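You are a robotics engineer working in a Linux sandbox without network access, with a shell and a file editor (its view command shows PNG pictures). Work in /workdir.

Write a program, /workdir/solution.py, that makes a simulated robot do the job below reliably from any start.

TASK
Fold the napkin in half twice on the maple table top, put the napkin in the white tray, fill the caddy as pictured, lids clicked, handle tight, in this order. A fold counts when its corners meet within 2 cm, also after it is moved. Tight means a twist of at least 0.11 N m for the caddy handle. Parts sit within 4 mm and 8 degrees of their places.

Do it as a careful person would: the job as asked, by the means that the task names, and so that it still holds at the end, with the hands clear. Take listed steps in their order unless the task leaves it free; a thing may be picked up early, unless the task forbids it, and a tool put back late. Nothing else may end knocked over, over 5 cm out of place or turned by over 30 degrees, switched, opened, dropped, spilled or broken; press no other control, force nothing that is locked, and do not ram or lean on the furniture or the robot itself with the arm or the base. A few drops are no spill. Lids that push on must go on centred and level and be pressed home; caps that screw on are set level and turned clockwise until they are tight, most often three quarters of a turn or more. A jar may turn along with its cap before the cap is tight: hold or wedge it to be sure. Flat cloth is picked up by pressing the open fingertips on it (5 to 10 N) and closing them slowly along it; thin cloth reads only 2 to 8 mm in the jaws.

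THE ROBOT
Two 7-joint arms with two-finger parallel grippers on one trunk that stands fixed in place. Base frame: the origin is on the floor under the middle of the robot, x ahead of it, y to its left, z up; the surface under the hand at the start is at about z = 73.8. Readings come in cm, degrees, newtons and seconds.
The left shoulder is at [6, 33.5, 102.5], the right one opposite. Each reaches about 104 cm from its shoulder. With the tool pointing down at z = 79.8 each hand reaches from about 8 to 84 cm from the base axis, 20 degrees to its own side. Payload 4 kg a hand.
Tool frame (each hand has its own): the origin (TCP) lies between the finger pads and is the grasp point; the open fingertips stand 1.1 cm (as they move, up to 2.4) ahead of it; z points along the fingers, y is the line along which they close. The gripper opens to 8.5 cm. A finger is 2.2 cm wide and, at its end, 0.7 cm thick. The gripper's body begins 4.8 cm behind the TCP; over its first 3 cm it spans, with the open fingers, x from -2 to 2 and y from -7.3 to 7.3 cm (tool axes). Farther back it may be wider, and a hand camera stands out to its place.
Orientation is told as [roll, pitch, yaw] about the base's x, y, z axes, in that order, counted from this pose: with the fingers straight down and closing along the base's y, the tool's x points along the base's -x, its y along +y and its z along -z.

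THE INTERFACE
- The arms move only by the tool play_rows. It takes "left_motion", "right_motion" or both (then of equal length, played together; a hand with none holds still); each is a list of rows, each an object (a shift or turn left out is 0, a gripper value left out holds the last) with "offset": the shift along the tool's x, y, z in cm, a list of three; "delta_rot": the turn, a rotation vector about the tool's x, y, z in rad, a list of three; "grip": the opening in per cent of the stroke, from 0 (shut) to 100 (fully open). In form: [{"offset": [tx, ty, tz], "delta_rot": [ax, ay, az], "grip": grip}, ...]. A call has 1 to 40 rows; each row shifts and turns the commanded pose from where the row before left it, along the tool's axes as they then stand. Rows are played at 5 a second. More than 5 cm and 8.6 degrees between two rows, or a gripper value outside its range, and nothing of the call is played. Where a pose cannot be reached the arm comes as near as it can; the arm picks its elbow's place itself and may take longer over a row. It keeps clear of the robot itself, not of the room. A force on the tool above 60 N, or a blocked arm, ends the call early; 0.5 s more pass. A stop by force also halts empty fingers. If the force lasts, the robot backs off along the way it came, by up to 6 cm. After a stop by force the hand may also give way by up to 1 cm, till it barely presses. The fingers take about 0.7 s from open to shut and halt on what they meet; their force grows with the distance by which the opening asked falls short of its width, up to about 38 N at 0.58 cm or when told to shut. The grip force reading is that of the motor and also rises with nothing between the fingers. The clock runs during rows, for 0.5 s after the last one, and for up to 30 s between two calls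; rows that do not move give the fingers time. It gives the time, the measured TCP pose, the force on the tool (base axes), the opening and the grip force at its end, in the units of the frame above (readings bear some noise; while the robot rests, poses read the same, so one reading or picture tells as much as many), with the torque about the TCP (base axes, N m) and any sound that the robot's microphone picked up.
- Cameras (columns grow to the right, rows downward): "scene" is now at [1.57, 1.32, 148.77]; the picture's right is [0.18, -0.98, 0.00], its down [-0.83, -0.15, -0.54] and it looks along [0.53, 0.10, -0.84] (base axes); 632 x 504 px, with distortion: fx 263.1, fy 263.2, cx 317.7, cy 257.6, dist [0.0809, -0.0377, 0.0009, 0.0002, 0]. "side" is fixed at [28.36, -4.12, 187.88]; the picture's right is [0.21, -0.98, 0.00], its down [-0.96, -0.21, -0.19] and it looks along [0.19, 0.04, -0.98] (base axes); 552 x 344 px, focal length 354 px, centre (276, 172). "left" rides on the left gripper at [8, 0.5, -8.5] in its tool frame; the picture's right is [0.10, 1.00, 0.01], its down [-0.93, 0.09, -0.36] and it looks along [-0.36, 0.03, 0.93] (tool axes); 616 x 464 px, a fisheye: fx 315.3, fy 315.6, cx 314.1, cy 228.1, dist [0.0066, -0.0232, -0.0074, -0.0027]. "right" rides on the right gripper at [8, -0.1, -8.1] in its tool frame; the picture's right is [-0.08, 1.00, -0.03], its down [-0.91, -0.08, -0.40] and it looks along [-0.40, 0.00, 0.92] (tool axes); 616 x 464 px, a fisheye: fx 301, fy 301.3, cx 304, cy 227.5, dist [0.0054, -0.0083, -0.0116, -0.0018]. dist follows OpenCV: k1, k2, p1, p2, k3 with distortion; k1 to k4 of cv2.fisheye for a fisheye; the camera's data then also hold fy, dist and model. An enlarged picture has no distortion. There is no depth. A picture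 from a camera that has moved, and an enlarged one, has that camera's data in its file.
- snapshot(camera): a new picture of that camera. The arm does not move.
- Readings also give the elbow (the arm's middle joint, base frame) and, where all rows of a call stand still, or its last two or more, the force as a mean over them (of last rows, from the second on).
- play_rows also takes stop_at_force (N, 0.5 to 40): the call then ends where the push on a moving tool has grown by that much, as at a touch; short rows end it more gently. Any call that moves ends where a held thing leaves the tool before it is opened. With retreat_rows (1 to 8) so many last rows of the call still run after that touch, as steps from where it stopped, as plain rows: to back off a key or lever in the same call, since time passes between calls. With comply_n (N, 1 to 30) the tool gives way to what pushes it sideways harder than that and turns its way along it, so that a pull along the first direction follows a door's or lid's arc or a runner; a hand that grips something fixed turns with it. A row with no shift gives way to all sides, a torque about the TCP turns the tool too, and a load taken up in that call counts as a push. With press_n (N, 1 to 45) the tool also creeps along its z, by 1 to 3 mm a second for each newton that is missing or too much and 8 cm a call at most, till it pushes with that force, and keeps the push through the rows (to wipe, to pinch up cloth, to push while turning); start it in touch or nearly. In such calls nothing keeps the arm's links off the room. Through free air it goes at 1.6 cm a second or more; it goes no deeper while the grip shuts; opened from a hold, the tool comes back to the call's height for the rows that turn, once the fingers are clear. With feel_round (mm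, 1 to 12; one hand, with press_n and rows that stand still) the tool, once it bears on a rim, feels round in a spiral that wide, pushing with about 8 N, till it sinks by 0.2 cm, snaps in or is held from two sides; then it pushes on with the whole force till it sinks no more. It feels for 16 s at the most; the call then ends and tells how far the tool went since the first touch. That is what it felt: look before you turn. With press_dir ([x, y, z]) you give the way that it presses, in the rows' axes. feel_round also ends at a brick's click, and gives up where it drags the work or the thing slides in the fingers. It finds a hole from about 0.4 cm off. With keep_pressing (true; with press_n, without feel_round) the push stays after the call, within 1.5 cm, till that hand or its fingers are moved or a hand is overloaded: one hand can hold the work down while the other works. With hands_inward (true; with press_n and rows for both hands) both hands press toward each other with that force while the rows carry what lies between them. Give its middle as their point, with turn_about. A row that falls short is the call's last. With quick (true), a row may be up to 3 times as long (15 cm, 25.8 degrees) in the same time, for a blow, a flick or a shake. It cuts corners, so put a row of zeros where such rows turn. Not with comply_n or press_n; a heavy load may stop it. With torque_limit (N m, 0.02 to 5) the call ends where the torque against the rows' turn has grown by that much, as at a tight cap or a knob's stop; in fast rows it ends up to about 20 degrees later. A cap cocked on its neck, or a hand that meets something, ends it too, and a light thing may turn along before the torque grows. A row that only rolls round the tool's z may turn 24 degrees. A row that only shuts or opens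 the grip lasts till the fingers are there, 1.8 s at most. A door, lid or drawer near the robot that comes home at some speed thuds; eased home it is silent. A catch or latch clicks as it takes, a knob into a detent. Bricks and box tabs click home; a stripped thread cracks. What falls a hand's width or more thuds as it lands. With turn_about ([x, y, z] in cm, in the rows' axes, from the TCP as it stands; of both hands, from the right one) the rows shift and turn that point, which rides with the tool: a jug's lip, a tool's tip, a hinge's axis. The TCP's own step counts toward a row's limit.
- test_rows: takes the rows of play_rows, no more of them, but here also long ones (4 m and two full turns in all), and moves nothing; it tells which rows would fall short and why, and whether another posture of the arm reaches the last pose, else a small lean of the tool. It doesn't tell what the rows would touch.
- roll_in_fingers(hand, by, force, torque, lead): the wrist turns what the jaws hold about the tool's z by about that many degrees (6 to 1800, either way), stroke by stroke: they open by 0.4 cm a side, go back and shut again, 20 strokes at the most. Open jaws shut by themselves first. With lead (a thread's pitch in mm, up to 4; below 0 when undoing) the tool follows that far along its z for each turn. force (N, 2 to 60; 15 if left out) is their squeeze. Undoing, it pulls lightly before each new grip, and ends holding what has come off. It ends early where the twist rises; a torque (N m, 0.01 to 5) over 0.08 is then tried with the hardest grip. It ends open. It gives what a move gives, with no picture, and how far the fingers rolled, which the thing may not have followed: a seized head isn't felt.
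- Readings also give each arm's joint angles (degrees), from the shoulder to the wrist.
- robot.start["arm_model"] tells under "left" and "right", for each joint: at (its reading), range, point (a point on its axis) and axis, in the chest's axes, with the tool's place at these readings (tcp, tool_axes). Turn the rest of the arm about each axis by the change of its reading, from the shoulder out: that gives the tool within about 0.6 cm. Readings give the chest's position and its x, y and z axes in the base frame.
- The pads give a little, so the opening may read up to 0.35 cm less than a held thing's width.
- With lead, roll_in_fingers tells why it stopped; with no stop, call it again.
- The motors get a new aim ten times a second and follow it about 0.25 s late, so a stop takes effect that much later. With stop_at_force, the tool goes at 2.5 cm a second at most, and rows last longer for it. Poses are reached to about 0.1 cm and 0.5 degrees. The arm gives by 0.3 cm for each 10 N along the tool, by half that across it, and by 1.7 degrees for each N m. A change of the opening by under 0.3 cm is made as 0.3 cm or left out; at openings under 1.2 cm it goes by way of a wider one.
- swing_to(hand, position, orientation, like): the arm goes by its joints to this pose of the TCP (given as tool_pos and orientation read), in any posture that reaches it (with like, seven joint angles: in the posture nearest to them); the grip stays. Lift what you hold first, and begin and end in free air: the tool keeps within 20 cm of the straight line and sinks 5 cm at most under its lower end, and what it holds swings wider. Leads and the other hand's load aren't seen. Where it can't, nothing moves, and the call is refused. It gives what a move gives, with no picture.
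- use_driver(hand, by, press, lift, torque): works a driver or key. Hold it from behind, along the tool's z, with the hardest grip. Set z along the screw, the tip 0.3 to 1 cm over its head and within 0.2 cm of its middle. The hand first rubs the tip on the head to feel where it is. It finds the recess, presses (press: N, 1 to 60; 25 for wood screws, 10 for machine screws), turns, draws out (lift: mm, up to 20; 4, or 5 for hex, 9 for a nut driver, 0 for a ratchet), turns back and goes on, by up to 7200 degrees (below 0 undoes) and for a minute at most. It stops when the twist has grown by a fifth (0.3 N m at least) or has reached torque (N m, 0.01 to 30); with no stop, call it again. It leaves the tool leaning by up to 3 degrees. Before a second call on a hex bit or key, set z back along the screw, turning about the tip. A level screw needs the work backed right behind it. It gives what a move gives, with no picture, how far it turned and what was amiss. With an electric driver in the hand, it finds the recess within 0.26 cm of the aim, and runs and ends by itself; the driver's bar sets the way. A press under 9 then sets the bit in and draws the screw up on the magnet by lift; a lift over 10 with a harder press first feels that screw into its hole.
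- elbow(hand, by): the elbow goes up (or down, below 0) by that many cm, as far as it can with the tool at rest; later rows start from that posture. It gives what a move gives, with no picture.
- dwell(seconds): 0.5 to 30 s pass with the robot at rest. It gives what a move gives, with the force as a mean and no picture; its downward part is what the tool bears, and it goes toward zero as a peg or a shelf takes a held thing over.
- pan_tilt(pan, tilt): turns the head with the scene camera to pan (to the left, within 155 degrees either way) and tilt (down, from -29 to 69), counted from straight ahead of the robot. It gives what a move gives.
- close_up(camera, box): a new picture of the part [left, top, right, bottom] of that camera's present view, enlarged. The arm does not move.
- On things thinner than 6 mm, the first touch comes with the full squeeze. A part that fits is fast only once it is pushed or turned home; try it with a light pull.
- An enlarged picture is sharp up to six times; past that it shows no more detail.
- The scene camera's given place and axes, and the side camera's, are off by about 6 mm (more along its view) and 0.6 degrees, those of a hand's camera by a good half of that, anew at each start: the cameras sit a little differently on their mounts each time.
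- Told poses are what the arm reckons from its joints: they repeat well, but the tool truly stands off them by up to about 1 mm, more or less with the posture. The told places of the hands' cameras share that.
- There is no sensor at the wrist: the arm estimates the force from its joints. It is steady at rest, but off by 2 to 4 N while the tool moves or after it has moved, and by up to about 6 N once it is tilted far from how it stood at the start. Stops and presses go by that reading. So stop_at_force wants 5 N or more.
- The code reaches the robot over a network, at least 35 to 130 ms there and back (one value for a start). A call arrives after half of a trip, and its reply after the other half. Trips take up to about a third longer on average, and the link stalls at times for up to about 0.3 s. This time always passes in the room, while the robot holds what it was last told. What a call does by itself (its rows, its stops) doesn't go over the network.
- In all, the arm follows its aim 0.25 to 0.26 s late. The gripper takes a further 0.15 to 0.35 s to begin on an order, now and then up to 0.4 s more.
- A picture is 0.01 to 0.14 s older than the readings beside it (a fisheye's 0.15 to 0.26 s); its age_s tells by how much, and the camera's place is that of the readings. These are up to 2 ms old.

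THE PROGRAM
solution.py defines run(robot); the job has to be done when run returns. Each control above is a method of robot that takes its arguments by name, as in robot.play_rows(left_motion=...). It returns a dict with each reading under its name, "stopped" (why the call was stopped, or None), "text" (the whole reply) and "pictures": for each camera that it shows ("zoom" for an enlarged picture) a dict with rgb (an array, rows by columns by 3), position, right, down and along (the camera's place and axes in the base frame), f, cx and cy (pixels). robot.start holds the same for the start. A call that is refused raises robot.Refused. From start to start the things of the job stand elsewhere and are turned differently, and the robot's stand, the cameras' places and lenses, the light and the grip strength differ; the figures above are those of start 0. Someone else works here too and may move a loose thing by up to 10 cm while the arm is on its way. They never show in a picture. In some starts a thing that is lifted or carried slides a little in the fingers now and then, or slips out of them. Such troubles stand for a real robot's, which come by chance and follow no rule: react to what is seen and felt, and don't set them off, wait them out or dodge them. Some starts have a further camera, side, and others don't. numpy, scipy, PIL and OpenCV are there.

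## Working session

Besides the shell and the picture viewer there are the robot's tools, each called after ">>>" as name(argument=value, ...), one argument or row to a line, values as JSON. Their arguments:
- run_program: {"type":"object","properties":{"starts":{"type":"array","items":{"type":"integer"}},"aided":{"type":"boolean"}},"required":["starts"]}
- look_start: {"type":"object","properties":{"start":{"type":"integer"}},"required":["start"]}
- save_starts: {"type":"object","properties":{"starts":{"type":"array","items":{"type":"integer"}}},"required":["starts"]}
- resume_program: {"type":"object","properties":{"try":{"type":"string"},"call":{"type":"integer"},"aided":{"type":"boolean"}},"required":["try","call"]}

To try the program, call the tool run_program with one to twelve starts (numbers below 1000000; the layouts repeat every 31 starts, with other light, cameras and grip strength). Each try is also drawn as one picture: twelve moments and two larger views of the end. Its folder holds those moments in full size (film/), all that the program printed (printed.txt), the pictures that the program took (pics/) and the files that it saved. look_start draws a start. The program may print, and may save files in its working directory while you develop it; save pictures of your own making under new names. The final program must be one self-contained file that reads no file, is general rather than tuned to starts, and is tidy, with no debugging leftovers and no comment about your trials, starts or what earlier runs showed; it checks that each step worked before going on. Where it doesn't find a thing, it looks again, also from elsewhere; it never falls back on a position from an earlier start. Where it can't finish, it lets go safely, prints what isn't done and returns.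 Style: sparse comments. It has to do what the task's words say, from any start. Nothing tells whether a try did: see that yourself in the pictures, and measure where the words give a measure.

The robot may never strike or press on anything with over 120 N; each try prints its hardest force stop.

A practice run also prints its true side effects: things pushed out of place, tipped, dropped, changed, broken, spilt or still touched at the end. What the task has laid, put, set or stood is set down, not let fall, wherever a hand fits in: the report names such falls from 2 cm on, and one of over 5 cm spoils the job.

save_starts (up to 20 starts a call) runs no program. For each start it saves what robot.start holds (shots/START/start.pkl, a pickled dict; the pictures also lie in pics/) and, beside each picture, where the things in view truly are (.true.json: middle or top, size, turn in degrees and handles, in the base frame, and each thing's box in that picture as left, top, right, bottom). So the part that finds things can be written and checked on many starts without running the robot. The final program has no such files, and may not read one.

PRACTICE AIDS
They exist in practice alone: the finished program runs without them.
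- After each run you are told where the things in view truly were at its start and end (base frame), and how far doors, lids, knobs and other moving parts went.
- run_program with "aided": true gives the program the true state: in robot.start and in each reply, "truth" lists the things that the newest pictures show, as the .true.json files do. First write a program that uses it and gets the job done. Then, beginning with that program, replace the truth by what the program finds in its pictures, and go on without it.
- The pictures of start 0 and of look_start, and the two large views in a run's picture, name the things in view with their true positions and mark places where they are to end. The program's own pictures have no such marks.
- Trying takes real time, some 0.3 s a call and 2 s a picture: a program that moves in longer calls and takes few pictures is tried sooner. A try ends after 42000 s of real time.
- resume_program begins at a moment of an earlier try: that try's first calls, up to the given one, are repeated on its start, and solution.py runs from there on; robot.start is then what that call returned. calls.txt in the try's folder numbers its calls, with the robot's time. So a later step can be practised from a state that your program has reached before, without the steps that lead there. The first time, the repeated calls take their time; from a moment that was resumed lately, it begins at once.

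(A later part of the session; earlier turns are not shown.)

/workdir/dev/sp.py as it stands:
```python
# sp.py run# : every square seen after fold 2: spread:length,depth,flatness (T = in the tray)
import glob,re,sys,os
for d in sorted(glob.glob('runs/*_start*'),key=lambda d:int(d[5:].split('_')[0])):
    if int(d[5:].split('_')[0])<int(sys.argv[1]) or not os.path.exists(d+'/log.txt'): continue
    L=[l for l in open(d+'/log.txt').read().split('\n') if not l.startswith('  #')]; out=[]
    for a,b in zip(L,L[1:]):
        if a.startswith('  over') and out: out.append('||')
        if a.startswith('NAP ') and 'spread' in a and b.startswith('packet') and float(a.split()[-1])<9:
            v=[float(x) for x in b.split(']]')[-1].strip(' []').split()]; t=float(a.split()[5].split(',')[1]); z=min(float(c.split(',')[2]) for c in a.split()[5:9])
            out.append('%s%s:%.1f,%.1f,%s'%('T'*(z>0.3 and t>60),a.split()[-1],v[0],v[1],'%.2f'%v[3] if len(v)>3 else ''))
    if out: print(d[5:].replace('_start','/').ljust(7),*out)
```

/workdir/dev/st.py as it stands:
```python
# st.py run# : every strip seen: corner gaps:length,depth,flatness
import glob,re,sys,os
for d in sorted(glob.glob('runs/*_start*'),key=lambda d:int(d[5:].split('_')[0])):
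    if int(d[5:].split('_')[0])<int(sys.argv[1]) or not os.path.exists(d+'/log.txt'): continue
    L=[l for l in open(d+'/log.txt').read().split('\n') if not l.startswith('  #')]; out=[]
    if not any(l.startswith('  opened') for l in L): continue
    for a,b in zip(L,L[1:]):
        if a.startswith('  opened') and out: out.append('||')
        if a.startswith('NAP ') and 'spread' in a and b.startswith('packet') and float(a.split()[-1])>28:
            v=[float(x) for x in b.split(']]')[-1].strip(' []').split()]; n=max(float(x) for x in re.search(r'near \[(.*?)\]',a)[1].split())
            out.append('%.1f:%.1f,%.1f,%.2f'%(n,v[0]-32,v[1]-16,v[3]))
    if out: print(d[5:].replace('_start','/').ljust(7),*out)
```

>>> run_program(
  starts=[155,158,161,163,164,168,170,171,172,174,177,185],
  aided=true,
)

```text
start 155: the program ran to its end; ended at 1011 s after 546 calls; force stops 0; side effects: none; picture: runs/151_start155/film.png
truly, at the start (base frame, cm): napkin middle [58.8, 9.7, 76.1], its own corners [[51.7, 19.1, 74.5], [52.2, 12.8, 74.7], [70.7, -1.1, 74.5], [52.4, 11.7, 76.0]], 29% lying open; maple table top top [65.0, 47.8, 74.4], turned -85.0 degrees; tray top [54.9, 37.4, 74.8], turned -43.0 degrees; sprinkle caddy middle [66.1, -14.7, 76.2], turned 87.0 degrees; pink sprinkle shaker middle [48.4, -32.0, 77.4], turned -78.0 degrees; blue sprinkle shaker middle [49.6, 0.3, 77.4], turned 144.0 degrees; yellow sprinkle shaker middle [64.6, -24.9, 77.4], turned 72.0 degrees; purple sprinkle shaker middle [41.8, -23.1, 77.4], turned -140.0 degrees; pink shaker lid middle [55.4, -6.7, 75.1], turned -41.0 degrees; blue shaker lid middle [52.1, -25.4, 75.1], turned -132.0 degrees; yellow shaker lid middle [50.4, -17.3, 75.1], turned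 -33.0 degrees; purple shaker lid middle [74.0, -31.8, 75.1], turned -22.0 degrees; caddy handle middle [42.2, -31.2, 75.8], turned -63.0 degrees; white tray middle [54.9, 37.4, 75.4], turned -43.0 degrees; white pack middle [39.8, 54.5, 75.4], turned -83.0 degrees
truly, at the end (base frame, cm): napkin middle [55.7, 38.6, 75.1], its own corners [[55.1, 49.5, 75.1], [54.7, 49.6, 74.9], [54.3, 49.1, 74.9], [54.7, 48.9, 74.9]], 27% lying open; maple table top top [65.0, 47.8, 74.4], turned -85.0 degrees; tray top [54.9, 37.4, 74.8], turned -43.0 degrees; sprinkle caddy middle [66.2, -14.5, 76.2], turned 54.0 degrees; pink sprinkle shaker middle [67.0, -19.2, 78.2], turned 13.0 degrees; blue sprinkle shaker middle [70.9, -13.7, 78.2], turned 99.0 degrees; yellow sprinkle shaker middle [61.5, -15.3, 78.2], turned 69.0 degrees; purple sprinkle shaker middle [65.4, -9.7, 78.2], turned -69.0 degrees; pink shaker lid middle [67.0, -19.2, 81.2], turned -25.0 degrees; blue shaker lid middle [70.9, -13.7, 81.2], turned -142.0 degrees; yellow shaker lid middle [61.5, -15.3, 81.2], turned 22.0 degrees; purple shaker lid middle [65.4, -9.7, 81.2], turned 138.0 degrees; caddy handle middle [66.2, -14.5, 81.4], turned 41.0 degrees; white pack middle [39.8, 54.5, 75.4], turned -83.0 degrees; pink pack middle [41.4, 66.6, 75.4], turned -83.0 degrees; blue pack middle [50.0, 59.4, 75.4], turned -77.0 degrees

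start 158: the program ran to its end; ended at 1677 s after 761 calls; force stops 0; side effects: none; picture: runs/151_start158/film.png
truly, at the start (base frame, cm): napkin middle [58.1, 0.8, 76.4], its own corners [[53.9, 13.7, 75.4], [52.5, 1.8, 74.4], [67.8, -8.3, 74.4], [54.8, 3.0, 79.1]], 24% lying open; maple table top top [60.5, 39.4, 74.4], turned -84.0 degrees; tray top [45.6, 26.8, 74.8], turned -98.0 degrees; sprinkle caddy middle [62.2, -25.0, 76.2], turned -109.0 degrees; pink sprinkle shaker middle [52.4, -41.8, 77.4], turned 84.0 degrees; blue sprinkle shaker middle [38.2, -26.3, 77.4], turned -55.0 degrees; yellow sprinkle shaker middle [57.4, -40.4, 77.4], turned 12.0 degrees; purple sprinkle shaker middle [42.0, -17.4, 77.4], turned 0.0 degrees; pink shaker lid middle [48.3, -31.7, 75.1], turned 136.0 degrees; blue shaker lid middle [45.0, -25.3, 75.1], turned 21.0 degrees; yellow shaker lid middle [43.3, -40.2, 75.1], turned -39.0 degrees; purple shaker lid middle [48.6, -19.1, 75.1], turned -50.0 degrees; caddy handle middle [69.2, -36.0, 75.8], turned 47.0 degrees; white tray middle [45.6, 26.8, 75.4], turned -98.0 degrees
truly, at the end (base frame, cm): napkin middle [55.2, -3.6, 75.4], its own corners [[39.6, 0.6, 74.4], [60.3, -17.3, 74.5], [48.9, -14.8, 74.6], [52.6, 6.8, 75.6]], 40% lying open; maple table top top [60.5, 39.4, 74.4], turned -84.0 degrees; tray top [45.7, 28.2, 74.8], turned -97.0 degrees; sprinkle caddy middle [62.2, -25.0, 76.2], turned -109.0 degrees; pink sprinkle shaker middle [52.4, -41.8, 77.4], turned 84.0 degrees; blue sprinkle shaker middle [61.5, -36.7, 77.4], turned -62.0 degrees; yellow sprinkle shaker middle [57.4, -40.4, 77.4], turned 12.0 degrees; purple sprinkle shaker middle [54.2, -34.4, 77.4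], turned -74.0 degrees; pink shaker lid middle [48.3, -31.7, 75.1], turned 136.0 degrees; blue shaker lid middle [73.7, -38.4, 75.1], turned -13.0 degrees; yellow shaker lid middle [43.3, -40.2, 75.1], turned -39.0 degrees; purple shaker lid middle [48.6, -38.1, 75.1], turned -84.0 degrees; caddy handle middle [69.2, -36.0, 75.8], turned 47.0 degrees; white pack middle [32.5, 51.8, 75.4], turned -96.0 degrees; pink pack middle [36.6, 57.9, 75.4], turned -82.0 degrees; brown pack middle [49.0, 59.2, 75.4], turned -86.0 degrees

start 161: the program ran to its end; ended at 1643 s after 832 calls; force stops 0; side effects: none; picture: runs/151_start161/film.png
truly, at the start (base frame, cm): napkin middle [58.9, 5.9, 75.6], its own corners [[52.3, 17.0, 74.5], [53.7, 6.8, 73.1], [70.4, -3.4, 73.1], [56.5, 7.3, 76.8]], 22% lying open; maple table top top [73.5, 42.6, 73.0], turned -90.0 degrees; tray top [66.1, 30.3, 73.4], turned -80.0 degrees; sprinkle caddy middle [72.4, -17.9, 74.8], turned -84.0 degrees; pink sprinkle shaker middle [50.9, -23.3, 76.0], turned 61.0 degrees; blue sprinkle shaker middle [53.5, -30.8, 76.0], turned 17.0 degrees; yellow sprinkle shaker middle [79.4, -28.9, 76.0], turned 6.0 degrees; purple sprinkle shaker middle [69.3, -34.1, 76.0], turned -74.0 degrees; pink shaker lid middle [59.1, -16.4, 73.7], turned -172.0 degrees; blue shaker lid middle [44.0, -18.3, 73.7], turned -54.0 degrees; yellow shaker lid middle [55.7, -25.9, 73.7], turned 19.0 degrees; purple shaker lid middle [46.3, -33.0, 73.7], turned 26.0 degrees; caddy handle middle [52.4, -5.2, 74.4], turned -102.0 degrees; white tray middle [66.1, 30.3, 74.0], turned -80.0 degrees
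truly, at the end (base frame, cm): napkin middle [66.5, 30.4, 73.8], its own corners [[72.2, 39.4, 74.2], [71.8, 38.8, 75.0], [72.8, 39.7, 73.5], [71.0, 40.1, 74.0]], 26% lying open; maple table top top [73.5, 42.6, 73.0], turned -90.0 degrees; tray top [66.6, 30.4, 73.4], turned -78.0 degrees; sprinkle caddy middle [72.5, -18.1, 74.8], turned -84.0 degrees; pink sprinkle shaker middle [68.8, -15.0, 76.8], turned 41.0 degrees; blue sprinkle shaker middle [69.6, -21.9, 76.8], turned 45.0 degrees; yellow sprinkle shaker middle [75.6, -14.3, 76.8], turned 26.0 degrees; purple sprinkle shaker middle [76.3, -21.1, 76.8], turned -113.0 degrees; pink shaker lid middle [68.8, -15.0, 79.8], turned 147.0 degrees; blue shaker lid middle [69.6, -21.9, 79.8], turned -35.0 degrees; yellow shaker lid middle [75.6, -14.3, 79.8], turned 50.0 degrees; purple shaker lid middle [76.3, -21.1, 79.8], turned -24.0 degrees; caddy handle middle [72.5, -18.1, 80.0], turned 62.0 degrees; white pack middle [45.7, 54.7, 74.1], turned -105.0 degrees; pink pack middle [51.6, 63.5, 74.1], turned -88.0 degrees; pink pretzel box left front ear middle [49.0, 77.5, 73.1], turned to -0.0 degrees (shut 90.0, open 0.0)
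truly, parts that move: pink pretzel box left front ear turns from 90 (shut) to 0 (open) degrees: -0 at the start, -0 to -0 on the way, -0 at the end

start 163: the program ran to its end; ended at 942 s after 542 calls; force stops 0; side effects: none; picture: runs/151_start163/film.png
truly, at the start (base frame, cm): napkin middle [54.6, 7.7, 77.0], its own corners [[47.2, 18.5, 76.5], [49.5, 10.0, 75.0], [65.7, 3.3, 75.3], [50.2, 8.1, 75.3]], 23% lying open; maple table top top [63.7, 44.2, 74.9], turned -88.0 degrees; tray top [46.8, 33.1, 75.3], turned -117.0 degrees; sprinkle caddy middle [61.5, -16.3, 76.7], turned -91.0 degrees; pink sprinkle shaker middle [61.3, -26.6, 77.9], turned -22.0 degrees; blue sprinkle shaker middle [47.3, -5.0, 77.9], turned -82.0 degrees; yellow sprinkle shaker middle [71.0, -30.0, 77.9], turned 100.0 degrees; purple sprinkle shaker middle [48.6, -21.4, 77.9], turned -10.0 degrees; pink shaker lid middle [36.7, -8.8, 75.6], turned -121.0 degrees; blue shaker lid middle [49.1, -34.4, 75.6], turned -72.0 degrees; yellow shaker lid middle [41.0, -36.4, 75.6], turned -53.0 degrees; purple shaker lid middle [40.7, -19.4, 75.6], turned -165.0 degrees; caddy handle middle [41.0, -26.6, 76.3], turned 49.0 degrees; white tray middle [46.8, 33.1, 75.9], turned -117.0 degrees
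truly, at the end (base frame, cm): napkin middle [47.2, 34.0, 75.6], its own corners [[43.9, 44.4, 75.6], [42.5, 43.3, 76.2], [43.1, 44.2, 75.4], [43.2, 44.0, 75.5]], 27% lying open; maple table top top [63.7, 44.2, 74.9], turned -88.0 degrees; tray top [46.8, 33.1, 75.3], turned -117.0 degrees; sprinkle caddy middle [61.7, -16.3, 76.7], turned -92.0 degrees; pink sprinkle shaker middle [58.4, -12.7, 78.7], turned 17.0 degrees; blue sprinkle shaker middle [58.3, -19.6, 78.7], turned -81.0 degrees; yellow sprinkle shaker middle [65.2, -12.9, 78.7], turned 110.0 degrees; purple sprinkle shaker middle [65.1, -19.7, 78.7], turned -61.0 degrees; pink shaker lid middle [58.4, -12.7, 81.7], turned 130.0 degrees; blue shaker lid middle [58.3, -19.6, 81.7], turned -34.0 degrees; yellow shaker lid middle [65.2, -12.9, 81.7], turned -13.0 degrees; purple shaker lid middle [65.1, -19.7, 81.7], turned 96.0 degrees; caddy handle middle [61.7, -16.3, 81.9], turned 64.0 degrees; white pack middle [42.2, 57.1, 76.0], turned -59.0 degrees; pink pack middle [41.3, 64.5, 76.0], turned -86.0 degrees; brown pack middle [53.8, 64.9, 76.0], turned -90.0 degrees

start 164: the program ran to its end; ended at 928 s after 520 calls; force stops 0; side effects: none; picture: runs/151_start164/film.png
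truly, at the start (base frame, cm): napkin middle [59.3, 2.1, 76.7], its own corners [[48.1, 8.6, 74.8], [50.7, 5.7, 74.8], [74.0, -0.5, 74.8], [53.2, 0.5, 76.1]], 27% lying open; maple table top top [70.7, 41.4, 74.8], turned -87.0 degrees; tray top [60.5, 32.1, 75.2], turned -51.0 degrees; sprinkle caddy middle [68.4, -21.2, 76.6], turned 166.0 degrees; pink sprinkle shaker middle [42.2, -29.1, 77.8], turned 82.0 degrees; blue sprinkle shaker middle [49.1, -4.4, 77.8], turned -25.0 degrees; yellow sprinkle shaker middle [44.4, -13.8, 77.8], turned -142.0 degrees; purple sprinkle shaker middle [48.5, -37.8, 77.8], turned 68.0 degrees; pink shaker lid middle [53.6, -19.5, 75.5], turned 82.0 degrees; blue shaker lid middle [43.2, -38.9, 75.5], turned 88.0 degrees; yellow shaker lid middle [64.7, -35.5, 75.5], turned 77.0 degrees; purple shaker lid middle [52.1, -32.0, 75.5], turned -60.0 degrees; caddy handle middle [78.6, -32.3, 76.2], turned 112.0 degrees; white tray middle [60.5, 32.1, 75.8], turned -51.0 degrees
truly, at the end (base frame, cm): napkin middle [62.1, 32.5, 75.5], its own corners [[62.4, 43.8, 75.4], [62.4, 43.0, 76.1], [61.9, 43.3, 76.1], [62.2, 43.3, 75.4]], 27% lying open; maple table top top [70.7, 41.4, 74.8], turned -87.0 degrees; tray top [60.5, 32.1, 75.2], turned -51.0 degrees; sprinkle caddy middle [68.4, -21.0, 76.6], turned 166.0 degrees; pink sprinkle shaker middle [72.6, -18.6, 78.6], turned 92.0 degrees; blue sprinkle shaker middle [66.0, -16.8, 78.6], turned -110.0 degrees; yellow sprinkle shaker middle [70.9, -25.1, 78.6], turned 141.0 degrees; purple sprinkle shaker middle [64.3, -23.4, 78.6], turned 93.0 degrees; pink shaker lid middle [72.6, -18.6, 81.6], turned 92.0 degrees; blue shaker lid middle [66.0, -16.8, 81.6], turned 28.0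 degrees; yellow shaker lid middle [70.9, -25.1, 81.6], turned 18.0 degrees; purple shaker lid middle [64.3, -23.4, 81.6], turned -43.0 degrees; caddy handle middle [68.4, -21.0, 81.8], turned -66.0 degrees; white pack middle [44.0, 54.0, 75.8], turned -114.0 degrees; pink pack middle [47.9, 61.2, 75.8], turned -85.0 degrees; pink pretzel box left front ear middle [44.7, 75.0, 74.9], turned to -0.0 degrees (shut 90.0, open 0.0)
truly, parts that move: pink pretzel box left front ear turns from 90 (shut) to 0 (open) degrees: -0 at the start, -0 to -0 on the way, -0 at the end

start 168: the program ran to its end; ended at 1867 s after 920 calls; force stops 0; side effects: none; picture: runs/151_start168/film.png
truly, at the start (base frame, cm): napkin middle [63.8, -14.0, 76.3], its own corners [[58.7, -1.3, 75.9], [57.7, -9.6, 74.0], [72.3, -22.1, 74.0], [61.8, -13.2, 81.0]], 20% lying open; maple table top top [74.1, 27.8, 73.9], turned -96.0 degrees; tray top [62.7, 20.3, 74.3], turned -118.0 degrees; sprinkle caddy middle [60.3, -31.6, 75.7], turned -85.0 degrees; pink sprinkle shaker middle [41.5, -27.6, 76.9], turned -138.0 degrees; blue sprinkle shaker middle [62.2, -46.5, 76.9], turned 162.0 degrees; yellow sprinkle shaker middle [43.6, -46.0, 76.9], turned 92.0 degrees; purple sprinkle shaker middle [45.1, -32.2, 76.9], turned -55.0 degrees; pink shaker lid middle [34.1, -49.8, 74.6], turned 121.0 degrees; blue shaker lid middle [38.1, -37.0, 74.6], turned -93.0 degrees; yellow shaker lid middle [54.1, -50.8, 74.6], turned -32.0 degrees; purple shaker lid middle [56.9, -43.7, 74.6], turned -7.0 degrees; caddy handle middle [69.2, -40.5, 75.3], turned 52.0 degrees; white tray middle [62.7, 20.3, 74.9], turned -118.0 degrees
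truly, at the end (base frame, cm): napkin middle [63.4, 20.0, 74.7], its own corners [[73.8, 23.3, 75.1], [73.1, 24.6, 74.6], [73.4, 24.4, 74.4], [73.7, 22.6, 75.7]], 27% lying open; maple table top top [74.1, 27.8, 73.9], turned -96.0 degrees; tray top [62.8, 20.5, 74.3], turned -117.0 degrees; sprinkle caddy middle [60.5, -31.6, 75.7], turned -86.0 degrees; pink sprinkle shaker middle [56.9, -28.4, 77.7], turned 172.0 degrees; blue sprinkle shaker middle [57.4, -35.2, 77.7], turned -149.0 degrees; yellow sprinkle shaker middle [63.7, -28.0, 77.7], turned 141.0 degrees; purple sprinkle shaker middle [64.2, -34.8, 77.7], turned -55.0 degrees; pink shaker lid middle [56.9, -28.4, 80.7], turned 101.0 degrees; blue shaker lid middle [57.4, -35.2, 80.7], turned -43.0 degrees; yellow shaker lid middle [63.7, -28.0, 80.7], turned 30.0 degrees; purple shaker lid middle [64.2, -34.8, 80.7], turned 3.0 degrees; caddy handle middle [60.5, -31.6, 80.9], turned 54.0 degrees; pink pack middle [54.7, 50.9, 74.9], turned -94.0 degrees; white pack middle [53.8, 42.2, 74.9], turned -99.0 degrees; pink pretzel box left front ear middle [53.7, 65.1, 74.0], turned to -0.0 degrees (shut 90.0, open 0.0)
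truly, parts that move: pink pretzel box left front ear turns from 90 (shut) to 0 (open) degrees: -0 at the start, -0 to -0 on the way, -0 at the end

start 170: the program ran to its end; ended at 1549 s after 690 calls; force stops 0; side effects: none; picture: runs/151_start170/film.png
truly, at the start (base frame, cm): napkin middle [68.8, 1.8, 75.6], its own corners [[61.7, 13.1, 74.7], [64.6, 4.6, 73.7], [72.8, -1.6, 75.8], [64.2, 6.8, 74.5]], 22% lying open; maple table top top [79.4, 41.4, 73.6], turned -87.0 degrees; tray top [74.5, 33.8, 74.0], turned -102.0 degrees; sprinkle caddy middle [74.8, -18.7, 75.4], turned -90.0 degrees; pink sprinkle shaker middle [80.6, -32.5, 76.6], turned -101.0 degrees; blue sprinkle shaker middle [58.5, -39.1, 76.6], turned -103.0 degrees; yellow sprinkle shaker middle [62.6, -22.9, 76.6], turned 73.0 degrees; purple sprinkle shaker middle [57.2, -31.8, 76.6], turned 86.0 degrees; pink shaker lid middle [52.8, -28.8, 74.3], turned -87.0 degrees; blue shaker lid middle [51.5, -6.8, 74.3], turned 156.0 degrees; yellow shaker lid middle [61.8, -16.0, 74.3], turned -13.0 degrees; purple shaker lid middle [76.2, -36.3, 74.3], turned 28.0 degrees; caddy handle middle [69.6, -34.9, 75.0], turned 85.0 degrees; white tray middle [74.5, 33.8, 74.6], turned -102.0 degrees; white pack middle [59.1, 47.5, 74.7], turned -138.0 degrees
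truly, at the end (base frame, cm): napkin middle [54.8, 13.3, 74.0], its own corners [[46.9, 22.0, 73.7], [47.8, 20.2, 74.8], [48.5, 20.1, 73.7], [48.6, 20.9, 73.7]], 28% lying open; maple table top top [79.4, 41.4, 73.6], turned -87.0 degrees; tray top [74.5, 33.8, 74.0], turned -102.0 degrees; sprinkle caddy middle [74.8, -18.7, 75.4], turned -90.0 degrees; pink sprinkle shaker middle [80.6, -32.5, 76.6], turned -101.0 degrees; blue sprinkle shaker middle [58.5, -39.1, 76.6], turned -103.0 degrees; yellow sprinkle shaker middle [62.6, -22.9, 76.6], turned 73.0 degrees; purple sprinkle shaker middle [57.2, -31.8, 76.6], turned 86.0 degrees; pink shaker lid middle [52.8, -28.8, 74.3], turned -87.0 degrees; blue shaker lid middle [54.5, -21.6, 74.3], turned 118.0 degrees; yellow shaker lid middle [63.7, -17.3, 74.3], turned -46.0 degrees; purple shaker lid middle [76.2, -36.3, 74.3], turned 28.0 degrees; caddy handle middle [69.6, -34.9, 75.0], turned 85.0 degrees; pink pack middle [56.6, 61.2, 74.7], turned -85.0 degrees; white pack middle [59.1, 47.5, 74.7], turned -138.0 degrees; pink pretzel box left front ear middle [53.4, 75.1, 73.7], turned to -0.0 degrees (shut 90.0, open 0.0)
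truly, parts that move: pink pretzel box left front ear turns from 90 (shut) to 0 (open) degrees: -0 at the start, -0 to -0 on the way, -0 at the end

start 171: the program ran to its end; ended at 1612 s after 721 calls; force stops 0; side effects: none; picture: runs/151_start171/film.png
truly, at the start (base frame, cm): napkin middle [55.7, -2.0, 76.9], its own corners [[46.0, 6.4, 75.7], [49.7, -2.0, 74.7], [69.5, -4.3, 74.7], [52.5, -1.9, 76.1]], 23% lying open; maple table top top [69.9, 35.9, 74.6], turned -91.0 degrees; tray top [61.4, 28.6, 75.0], turned -77.0 degrees; sprinkle caddy middle [60.8, -32.4, 76.4], turned -86.0 degrees; pink sprinkle shaker middle [39.3, -43.0, 77.6], turned 11.0 degrees; blue sprinkle shaker middle [42.6, -30.2, 77.6], turned 117.0 degrees; yellow sprinkle shaker middle [75.8, -36.0, 77.6], turned -171.0 degrees; purple sprinkle shaker middle [49.5, -34.0, 77.6], turned 55.0 degrees; pink shaker lid middle [38.9, -22.0, 75.3], turned -95.0 degrees; blue shaker lid middle [71.2, -43.2, 75.3], turned -63.0 degrees; yellow shaker lid middle [36.7, -33.9, 75.3], turned 94.0 degrees; purple shaker lid middle [65.1, -43.4, 75.3], turned -153.0 degrees; caddy handle middle [45.4, -40.8, 76.0], turned -132.0 degrees; white tray middle [61.4, 28.6, 75.6], turned -77.0 degrees
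truly, at the end (base frame, cm): napkin middle [52.7, -3.4, 74.8], its own corners [[37.2, 12.9, 74.7], [37.0, -19.8, 74.7], [62.9, -19.3, 75.8], [63.1, 12.8, 75.8]], 91% lying open; maple table top top [69.9, 35.9, 74.6], turned -91.0 degrees; tray top [61.4, 28.6, 75.0], turned -77.0 degrees; sprinkle caddy middle [60.8, -32.4, 76.4], turned -86.0 degrees; pink sprinkle shaker middle [39.3, -43.0, 77.6], turned 11.0 degrees; blue sprinkle shaker middle [42.6, -30.2, 77.6], turned 117.0 degrees; yellow sprinkle shaker middle [75.8, -36.0, 77.6], turned -171.0 degrees; purple sprinkle shaker middle [49.5, -34.0, 77.6], turned 55.0 degrees; pink shaker lid middle [73.2, -28.7, 75.3], turned 21.0 degrees; blue shaker lid middle [71.2, -43.2, 75.3], turned -63.0 degrees; yellow shaker lid middle [36.7, -33.9, 75.3], turned 94.0 degrees; purple shaker lid middle [65.1, -43.4, 75.3], turned -153.0 degrees; caddy handle middle [46.0, -41.3, 76.0], turned -48.0 degrees; pink pack middle [48.5, 57.2, 75.7], turned -89.0 degrees; white pack middle [48.4, 48.4, 75.7], turned -94.0 degrees; pink pretzel box left front ear middle [46.2, 71.2, 74.7], turned to -0.0 degrees (shut 90.0, open 0.0)
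truly, parts that move: pink pretzel box left front ear turns from 90 (shut) to 0 (open) degrees: -0 at the start, -0 to -0 on the way, -0 at the end

start 172: the program ran to its end; ended at 1000 s after 544 calls; force stops 0; side effects: none; picture: runs/151_start172/film.png
truly, at the start (base frame, cm): napkin middle [57.1, 2.0, 74.8], its own corners [[47.2, 8.8, 74.1], [51.8, 3.3, 73.1], [69.9, -3.5, 73.7], [53.5, 3.7, 74.4]], 24% lying open; maple table top top [67.6, 37.4, 73.0], turned -90.0 degrees; tray top [53.9, 24.6, 73.4], turned -81.0 degrees; sprinkle caddy middle [62.5, -21.9, 74.8], turned 179.0 degrees; pink sprinkle shaker middle [43.7, -6.3, 76.0], turned -77.0 degrees; blue sprinkle shaker middle [50.3, -26.5, 76.0], turned -151.0 degrees; yellow sprinkle shaker middle [36.4, -38.7, 76.0], turned -73.0 degrees; purple sprinkle shaker middle [47.3, -12.1, 76.0], turned -29.0 degrees; pink shaker lid middle [44.8, -36.2, 73.8], turned -97.0 degrees; blue shaker lid middle [55.1, -37.4, 73.8], turned -106.0 degrees; yellow shaker lid middle [61.0, -34.9, 73.8], turned -29.0 degrees; purple shaker lid middle [43.2, -25.1, 73.8], turned -111.0 degrees; caddy handle middle [70.9, -40.4, 74.4], turned 50.0 degrees; caddy leaflet middle [85.3, -12.9, 86.3], turned -89.0 degrees; white tray middle [53.9, 24.6, 74.0], turned -81.0 degrees
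truly, at the end (base frame, cm): napkin middle [54.5, 24.9, 73.8], its own corners [[60.5, 33.1, 73.7], [61.2, 34.3, 73.5], [60.9, 34.1, 74.2], [59.9, 33.4, 73.5]], 28% lying open; maple table top top [67.6, 37.4, 73.0], turned -90.0 degrees; tray top [53.9, 24.6, 73.4], turned -81.0 degrees; sprinkle caddy middle [63.6, -21.7, 74.8], turned 178.0 degrees; pink sprinkle shaker middle [67.2, -18.4, 76.8], turned -70.0 degrees; blue sprinkle shaker middle [60.4, -18.2, 76.8], turned 158.0 degrees; yellow sprinkle shaker middle [67.0, -25.3, 76.8], turned -114.0 degrees; purple sprinkle shaker middle [60.2, -25.1, 76.8], turned -18.0 degrees; pink shaker lid middle [67.2, -18.4, 79.9], turned -57.0 degrees; blue shaker lid middle [60.4, -18.2, 79.9], turned -146.0 degrees; yellow shaker lid middle [67.0, -25.3, 79.9], turned -79.0 degrees; purple shaker lid middle [60.2, -25.1, 79.9], turned -161.0 degrees; caddy handle middle [63.6, -21.7, 80.1], turned 69.0 degrees; white pack middle [43.9, 49.2, 74.1], turned -53.0 degrees; pink pack middle [46.0, 58.4, 74.1], turned -88.0 degrees; pink pretzel box left front ear middle [43.5, 72.4, 73.1], turned to -0.0 degrees (shut 90.0, open 0.0)
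truly, parts that move: pink pretzel box left front ear turns from 90 (shut) to 0 (open) degrees: -0 at the start, -0 to -0 on the way, -0 at the end

start 174: the program ran to its end; ended at 1502 s after 714 calls; force stops 0; side effects: none; picture: runs/151_start174/film.png
truly, at the start (base frame, cm): napkin middle [70.9, 3.8, 76.9], its own corners [[67.7, 14.3, 75.0], [67.5, 6.3, 75.0], [66.0, -1.9, 78.0], [66.6, 7.0, 75.0]], 22% lying open; maple table top top [84.7, 39.8, 75.0], turned -94.0 degrees; tray top [69.4, 33.7, 75.4], turned -78.0 degrees; sprinkle caddy middle [75.4, -19.9, 76.8], turned -97.0 degrees; pink sprinkle shaker middle [70.1, -40.0, 78.0], turned 92.0 degrees; blue sprinkle shaker middle [60.2, -25.9, 78.0], turned -126.0 degrees; yellow sprinkle shaker middle [82.4, -38.8, 78.0], turned -117.0 degrees; purple sprinkle shaker middle [66.1, -35.7, 78.0], turned -124.0 degrees; pink shaker lid middle [50.4, -16.9, 75.7], turned 169.0 degrees; blue shaker lid middle [56.4, -34.6, 75.7], turned 111.0 degrees; yellow shaker lid middle [75.4, -30.2, 75.7], turned 133.0 degrees; purple shaker lid middle [63.3, -0.3, 75.7], turned 169.0 degrees; caddy handle middle [62.9, -14.0, 76.4], turned -71.0 degrees; white tray middle [69.4, 33.7, 76.0], turned -78.0 degrees; white pack middle [60.0, 51.9, 76.0], turned -96.0 degrees
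truly, at the end (base frame, cm): napkin middle [68.3, 2.2, 75.3], its own corners [[54.8, 19.9, 75.0], [51.7, -12.0, 75.6], [74.2, -13.1, 77.4], [77.1, 17.0, 75.5]], 82% lying open; maple table top top [84.7, 39.8, 75.0], turned -94.0 degrees; tray top [69.5, 33.7, 75.4], turned -78.0 degrees; sprinkle caddy middle [75.4, -19.9, 76.8], turned -97.0 degrees; pink sprinkle shaker middle [69.4, -40.9, 78.0], turned 90.0 degrees; blue sprinkle shaker middle [60.2, -25.9, 78.0], turned -126.0 degrees; yellow sprinkle shaker middle [82.4, -38.8, 78.0], turned -117.0 degrees; purple sprinkle shaker middle [66.1, -35.7, 78.0], turned -124.0 degrees; pink shaker lid middle [52.6, -27.9, 75.7], turned 155.0 degrees; blue shaker lid middle [56.4, -34.6, 75.7], turned 111.0 degrees; yellow shaker lid middle [75.4, -30.2, 75.7], turned 133.0 degrees; purple shaker lid middle [61.4, -31.5, 75.7], turned 93.0 degrees; caddy handle middle [74.0, -36.6, 76.3], turned -124.0 degrees; white pack middle [60.0, 51.9, 76.0], turned -96.0 degrees

start 177: the program ran to its end; ended at 1643 s after 769 calls; force stops 0; side effects: none; picture: runs/151_start177/film.png
truly, at the start (base frame, cm): napkin middle [53.5, 55.5, 76.3], its own corners [[40.2, 59.1, 75.6], [48.0, 52.6, 74.2], [63.6, 58.4, 74.2], [53.5, 52.3, 79.6]], 19% lying open; maple table top top [30.8, 85.3, 74.1], turned -43.0 degrees; tray top [33.9, 77.5, 74.5], turned -31.0 degrees; sprinkle caddy middle [75.0, 35.0, 75.9], turned 18.0 degrees; pink sprinkle shaker middle [61.9, 29.0, 77.1], turned 169.0 degrees; blue sprinkle shaker middle [63.4, 13.0, 77.1], turned 124.0 degrees; yellow sprinkle shaker middle [66.4, 19.2, 77.1], turned -73.0 degrees; purple sprinkle shaker middle [79.8, 21.7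, 77.1], turned 9.0 degrees; pink shaker lid middle [58.0, 21.4, 74.8], turned -133.0 degrees; blue shaker lid middle [89.2, 31.9, 74.8], turned 30.0 degrees; yellow shaker lid middle [53.6, 40.4, 74.8], turned 14.0 degrees; purple shaker lid middle [44.7, 37.8, 74.8], turned -176.0 degrees; caddy handle middle [74.0, 13.7, 75.5], turned -34.0 degrees; caddy leaflet middle [80.7, 64.5, 87.4], turned -50.0 degrees; white tray middle [33.9, 77.5, 75.1], turned -31.0 degrees
truly, at the end (base frame, cm): napkin middle [61.3, 36.8, 76.3], its own corners [[49.6, 42.0, 74.6], [51.8, 35.4, 76.7], [70.3, 28.5, 77.5], [62.5, 35.3, 78.1]], 23% lying open; maple table top top [30.8, 85.3, 74.1], turned -43.0 degrees; tray top [33.9, 77.5, 74.5], turned -31.0 degrees; sprinkle caddy middle [75.0, 35.0, 75.9], turned 18.0 degrees; pink sprinkle shaker middle [61.9, 29.0, 77.1], turned 169.0 degrees; blue sprinkle shaker middle [63.4, 13.0, 77.1], turned 124.0 degrees; yellow sprinkle shaker middle [66.4, 19.2, 77.1], turned -73.0 degrees; purple sprinkle shaker middle [79.8, 21.7, 77.1], turned 9.0 degrees; pink shaker lid middle [58.3, 21.5, 74.8], turned -139.0 degrees; blue shaker lid middle [89.2, 31.9, 74.8], turned 30.0 degrees; yellow shaker lid middle [67.5, 25.4, 74.8], turned 110.0 degrees; purple shaker lid middle [72.4, 22.0, 74.8], turned -129.0 degrees; caddy handle middle [74.0, 13.7, 75.5], turned -34.0 degrees; white pack middle [2.9, 75.9, 75.1], turned -94.0 degrees; pink pack middle [0.6, 83.8, 75.1], turned -41.0 degrees; brown pack middle [9.2, 92.9, 75.1], turned -45.0 degrees
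truly, parts that move: pink pretzel box left front ear turns from 90 (shut) to 0 (open) degrees: -0 at the start, -0 to -0 on the way, -0 at the end

start 185: the program ran to its end; ended at 1312 s after 727 calls; force stops 0; side effects: none; picture: runs/151_start185/film.png
truly, at the start (base frame, cm): napkin middle [50.8, 47.1, 75.9], its own corners [[40.7, 48.2, 73.8], [46.4, 45.5, 73.8], [64.9, 47.0, 73.8], [46.3, 44.9, 73.8]], 24% lying open; maple table top top [32.9, 80.8, 73.7], turned -47.0 degrees; tray top [34.7, 68.3, 74.1], turned -26.0 degrees; sprinkle caddy middle [72.7, 34.2, 75.5], turned -56.0 degrees; pink sprinkle shaker middle [59.9, 29.0, 76.7], turned 37.0 degrees; blue sprinkle shaker middle [61.3, 22.6, 76.7], turned -154.0 degrees; yellow sprinkle shaker middle [54.8, 12.0, 76.7], turned 54.0 degrees; purple sprinkle shaker middle [40.5, 35.0, 76.7], turned 31.0 degrees; pink shaker lid middle [66.0, 5.3, 74.4], turned -77.0 degrees; blue shaker lid middle [42.0, 27.7, 74.4], turned 92.0 degrees; yellow shaker lid middle [55.9, 19.9, 74.4], turned -132.0 degrees; purple shaker lid middle [63.6, 13.8, 74.4], turned 139.0 degrees; caddy handle middle [80.3, 24.0, 75.1], turned -154.0 degrees; white tray middle [34.7, 68.3, 74.7], turned -26.0 degrees; blue pack middle [21.3, 82.2, 74.8], turned 0.0 degrees
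truly, at the end (base frame, cm): napkin middle [35.8, 68.6, 74.4], its own corners [[30.2, 77.9, 74.2], [31.6, 78.5, 74.2], [32.4, 78.9, 74.3], [30.7, 78.0, 74.2]], 28% lying open; maple table top top [32.9, 80.8, 73.7], turned -47.0 degrees; tray top [35.1, 68.8, 74.1], turned -25.0 degrees; sprinkle caddy middle [72.8, 34.2, 75.5], turned -56.0 degrees; pink sprinkle shaker middle [68.2, 35.1, 77.5], turned 91.0 degrees; blue sprinkle shaker middle [71.9, 29.4, 77.5], turned -64.0 degrees; yellow sprinkle shaker middle [73.8, 38.9, 77.5], turned 148.0 degrees; purple sprinkle shaker middle [77.6, 33.2, 77.5], turned 4.0 degrees; pink shaker lid middle [68.2, 35.1, 80.5], turned -57.0 degrees; blue shaker lid middle [71.9, 29.4, 80.5], turned -145.0 degrees; yellow shaker lid middle [73.8, 38.9, 80.5], turned 117.0 degrees; purple shaker lid middle [77.6, 33.2, 80.5], turned 99.0 degrees; caddy handle middle [72.8, 34.2, 80.7], turned -64.0 degrees; white pack middle [5.8, 74.0, 74.8], turned -62.0 degrees; pink pack middle [2.7, 81.0, 74.8], turned -45.0 degrees; blue pack middle [21.3, 82.2, 74.8], turned 0.0 degrees
```

```bash
cd /workdir; for d in runs/151_*; do echo "$d $(grep -c '^  half' $d/log.txt) folds; $(grep -E '^NAP .*spread' $d/log.txt | tail -1 | sed -E 's/.*spread/spread/') $(grep -E '^NAPKIN|^END|Error' $d/log.txt | tr '\n' ' ' | cut -c1-220)"; done
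```

```text
runs/151_start155 1 folds; spread 0.9 NAPKIN DONE 510.8 END caddy 0.2 -33 H 0.00/7.0 S 0.07/3.8 0.07/3.8 0.07/3.8 0.07/3.8 L 0.07/6.8 0.07/6.8 0.07/6.8 0.07/6.8 
runs/151_start158 2 folds; spread 24.6 NAPKIN FAILED the napkin does not lie folded in the tray 
runs/151_start161 2 folds; spread 2.0 NAPKIN DONE 1225.6 END caddy 0.2 0 H 0.00/7.0 S 0.10/3.8 0.07/3.8 0.14/3.8 0.08/3.8 L 0.10/6.8 0.07/6.8 0.14/6.8 0.08/6.8 
runs/151_start163 1 folds; spread 1.9 NAPKIN DONE 506.2 END caddy 0.2 -1 H 0.00/7.0 S 0.12/3.8 0.17/3.8 0.12/3.8 0.09/3.8 L 0.12/6.8 0.17/6.8 0.12/6.8 0.09/6.8 
runs/151_start164 1 folds; spread 1.1 NAPKIN DONE 490.0 END caddy 0.2 0 H 0.00/7.0 S 0.03/3.8 0.08/3.8 0.11/3.8 0.11/3.8 L 0.03/6.8 0.08/6.8 0.11/6.8 0.11/6.8 
runs/151_start168 3 folds; spread 2.4 NAPKIN DONE 1453.7 END caddy 0.2 -1 H 0.00/7.0 S 0.05/3.8 0.08/3.8 0.06/3.8 0.05/3.8 L 0.05/6.8 0.08/6.8 0.06/6.8 0.05/6.8 
runs/151_start170 4 folds; spread 2.5 NAPKIN FAILED the napkin does not lie folded in the tray 
runs/151_start171 3 folds; spread 30.0 NAPKIN FAILED the napkin does not lie folded in the tray 
runs/151_start172 1 folds; spread 1.6 NAPKIN DONE 559.4 END caddy 1.1 -1 H 0.00/7.1 S 0.15/3.8 0.17/3.8 0.08/3.8 0.09/3.8 L 0.15/6.9 0.17/6.9 0.08/6.9 0.09/6.9 
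runs/151_start174 0 folds;  NAPKIN FAILED the napkin does not lie folded in the tray 
runs/151_start177 1 folds; spread 30.7 NAPKIN FAILED the napkin does not lie folded in the tray 
runs/151_start185 1 folds; spread 2.4 NAPKIN DONE 498.5 END caddy 0.1 0 H 0.00/7.0 S 0.08/3.8 0.11/3.8 0.08/3.8 0.12/3.8 L 0.08/6.8 0.11/6.8 0.08/6.8 0.12/6.8 
```

```bash
cd /workdir && cp -r src src_v19; python3 dev/st.py 151 2>&1 | cut -c1-330; python3 dev/sp.py 151 2>&1 | cut -c1-330
```

```text
151/185 1.3:0.1,0.5,0.89 1.2:0.3,0.6,0.88 1.3:0.3,0.5,0.88
151/155 1.2:-0.3,0.2,0.88 1.4:-0.2,0.5,0.85 1.2:-0.1,0.5,0.88 1.2:0.1,0.5,0.88
151/161 2.5:0.5,1.0,0.87 || 2.0:0.2,0.6,0.86 1.9:0.1,0.7,0.85
151/172 1.5:0.2,0.3,0.90 1.1:0.2,0.3,0.90 1.2:0.2,0.4,0.90
151/164 1.0:0.2,0.6,0.87 0.9:0.0,0.7,0.87 0.9:0.1,0.6,0.89
151/158 0.4:-0.4,0.3,0.90 0.4:-0.3,0.4,0.90 || 1.9:-0.7,0.5,0.74
151/163 0.6:-0.1,0.3,0.85 0.6:-0.1,0.4,0.85 0.6:-0.0,0.4,0.86
151/171 1.0:-0.3,0.0,0.76 || 1.1:-0.4,0.4,0.83 0.8:-0.3,0.5,0.82 0.4:-0.4,0.4,0.82 || 1.4:-0.5,0.5,0.76 0.9:-0.7,0.6,0.72 0.8:-1.0,0.6,0.61
151/168 1.3:-0.2,0.4,0.80 1.1:-0.2,0.5,0.78 || 1.1:-0.5,0.6,0.73 || 0.6:-0.2,0.2,0.81 0.6:-0.2,0.2,0.82 0.7:-0.2,0.3,0.81 0.7:-0.3,0.3,0.80
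151/170 0.9:-0.1,0.6,0.84 1.0:0.1,0.5,0.85 || 0.4:-0.1,0.4,0.90 0.3:0.0,0.5,0.89 || 0.4:-0.1,0.4,0.88 0.4:-0.0,0.5,0.88 0.4:0.0,0.4,0.88 || 1.7:-0.2,0.3,0.88 1.8:-0.1,0.5,0.88
151/177 0.9:-0.6,0.2,0.83 1.2:-0.7,0.6,0.78
151/185 2.3:16.8,17.3,0.89 2.3:16.9,17.2,0.89 T2.4:16.4,15.3,0.85
151/155 0.8:16.7,16.9,0.89 1.0:16.9,16.9,0.89 T0.9:17.3,15.9,0.91
151/161 1.9:16.8,17.4,0.87 2.1:16.8,16.6,0.86 T2.0:15.3,14.4,0.78
151/172 1.5:16.7,16.7,0.85 1.5:17.1,16.7,0.89 T1.6:16.2,14.9,0.83
151/164 1.4:16.4,17.4,0.86 1.6:17.1,16.7,0.88 T1.1:16.5,16.0,0.81
151/163 1.8:16.7,17.0,0.90 1.9:17.1,16.8,0.87 T1.9:16.2,15.7,0.90
151/171 2.3:17.2,16.8,0.40
151/168 2.6:16.3,16.7,0.81 2.8:17.7,16.5,0.81 T2.4:15.1,15.9,0.78
151/170 1.9:16.7,17.2,0.51 || 6.1:15.3,16.9,0.44 6.0:15.4,16.9,0.50 || 1.7:16.6,17.1,0.66 1.7:17.1,17.0,0.75 T1.9:17.0,16.4,0.49 || 2.5:16.5,17.1,0.79
```

```bash
cd /workdir && for d in runs/151_*; do echo "${d#runs/151_start}: $(grep -E '^PRINT|^lengths|^  half|^arc|^track|^pinched.*left.*right' $d/log.txt | sed -E 's/^  half.*/F1/; s/^arc.*/F2/; s/^track.*/TOW/; s/^pinched.*/hem/; s/lengths //; s/ side.*//; s/PRINT ([0-9]+) the (.{28}).*/!\1 \2/; s/ span /\//' | tr '\n' ' ')"; done
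```

```text
155: hem [26.64]/31.3 F1 F2 TOW !276 wooden handle slipped while  
158: hem [24.72 24.66]/29.4 hem [24.54]/31.3 hem [24.92 24.88]/30.8 hem [23.73 24.72]/30.7 hem [23.73 25.62]/30.9 hem [26.35 24.64]/29.8 hem [26.02 24.76]/31.4 hem [26.   25.83]/30.9 F1 F2 hem [16.5  25.25]/30.2 hem [26.37 26.32]/31.5 F1 
161: hem [23.64]/31.5 hem [25.16]/31.3 hem [23.65]/31.0 hem [26.07]/30.8 F1 hem [26.52]/30.9 F1 F2 TOW 
163: hem [26.4]/31.0 F1 F2 TOW 
164: PRINT 30 stopped in row 17 (right hand): the held thing left the tool; the commanded pose is now the measured one; trying again hem [26.46]/31.7 F1 F2 TOW 
168: hem [26.   26.27]/31.2 F1 hem [25.32 26.52]/31.2 hem [24.22 25.26]/31.3 hem [25.89 26.35]/31.2 F1 hem [25.8  26.37]/31.6 F1 F2 TOW 
170: hem [26.28 26.3 ]/31.7 F1 F2 hem [26.28 26.48]/31.5 F1 F2 hem [26.12 26.32]/31.2 F1 F2 TOW hem [26.17 26.32]/31.3 F1 F2 
171: PRINT 32 something is in the way where the pink lid was to go; trying again !120 left hand does not reach its hem [26.68 26.37]/31.4 F1 hem [26.24 26.53]/31.4 F1 F2 hem [25.51 27.  ]/29.1 hem [26.08 26.22]/31.2 F1 
172: PRINT 65 something is in the way where the yellow shaker was to go; trying again hem [26.29]/31.0 F1 F2 TOW 
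174: hem [24.26]/31.4 hem [24.02]/31.4 hem [23.7]/31.4 hem [24.11]/31.3 hem [24.26]/30.9 hem [24.49]/29.7 hem [23.36]/30.9 hem [23.78]/30.8 
177: !144 right hand does not reach it hem [25.2  25.54]/29.6 hem [23.03 26.65]/30.0 hem [26.65 24.55]/30.0 hem [24.78 24.38]/29.9 hem [26.25 28.3 ]/29.7 hem [24.51 25.71]/29.5 hem [25.57 23.9 ]/29.4 hem [26.61 26.53]/30.6 F1 
185: hem [27.03]/31.3 F1 F2 TOW PRINT 461 stopped in row 13 (left hand): the held thing left the tool; the commanded pose is now the measured one; trying again !502 fingers missed the yellow li !521 yellow lid slid in the finge !568 fingers missed the yellow li !609 fingers missed the yellow li 
```

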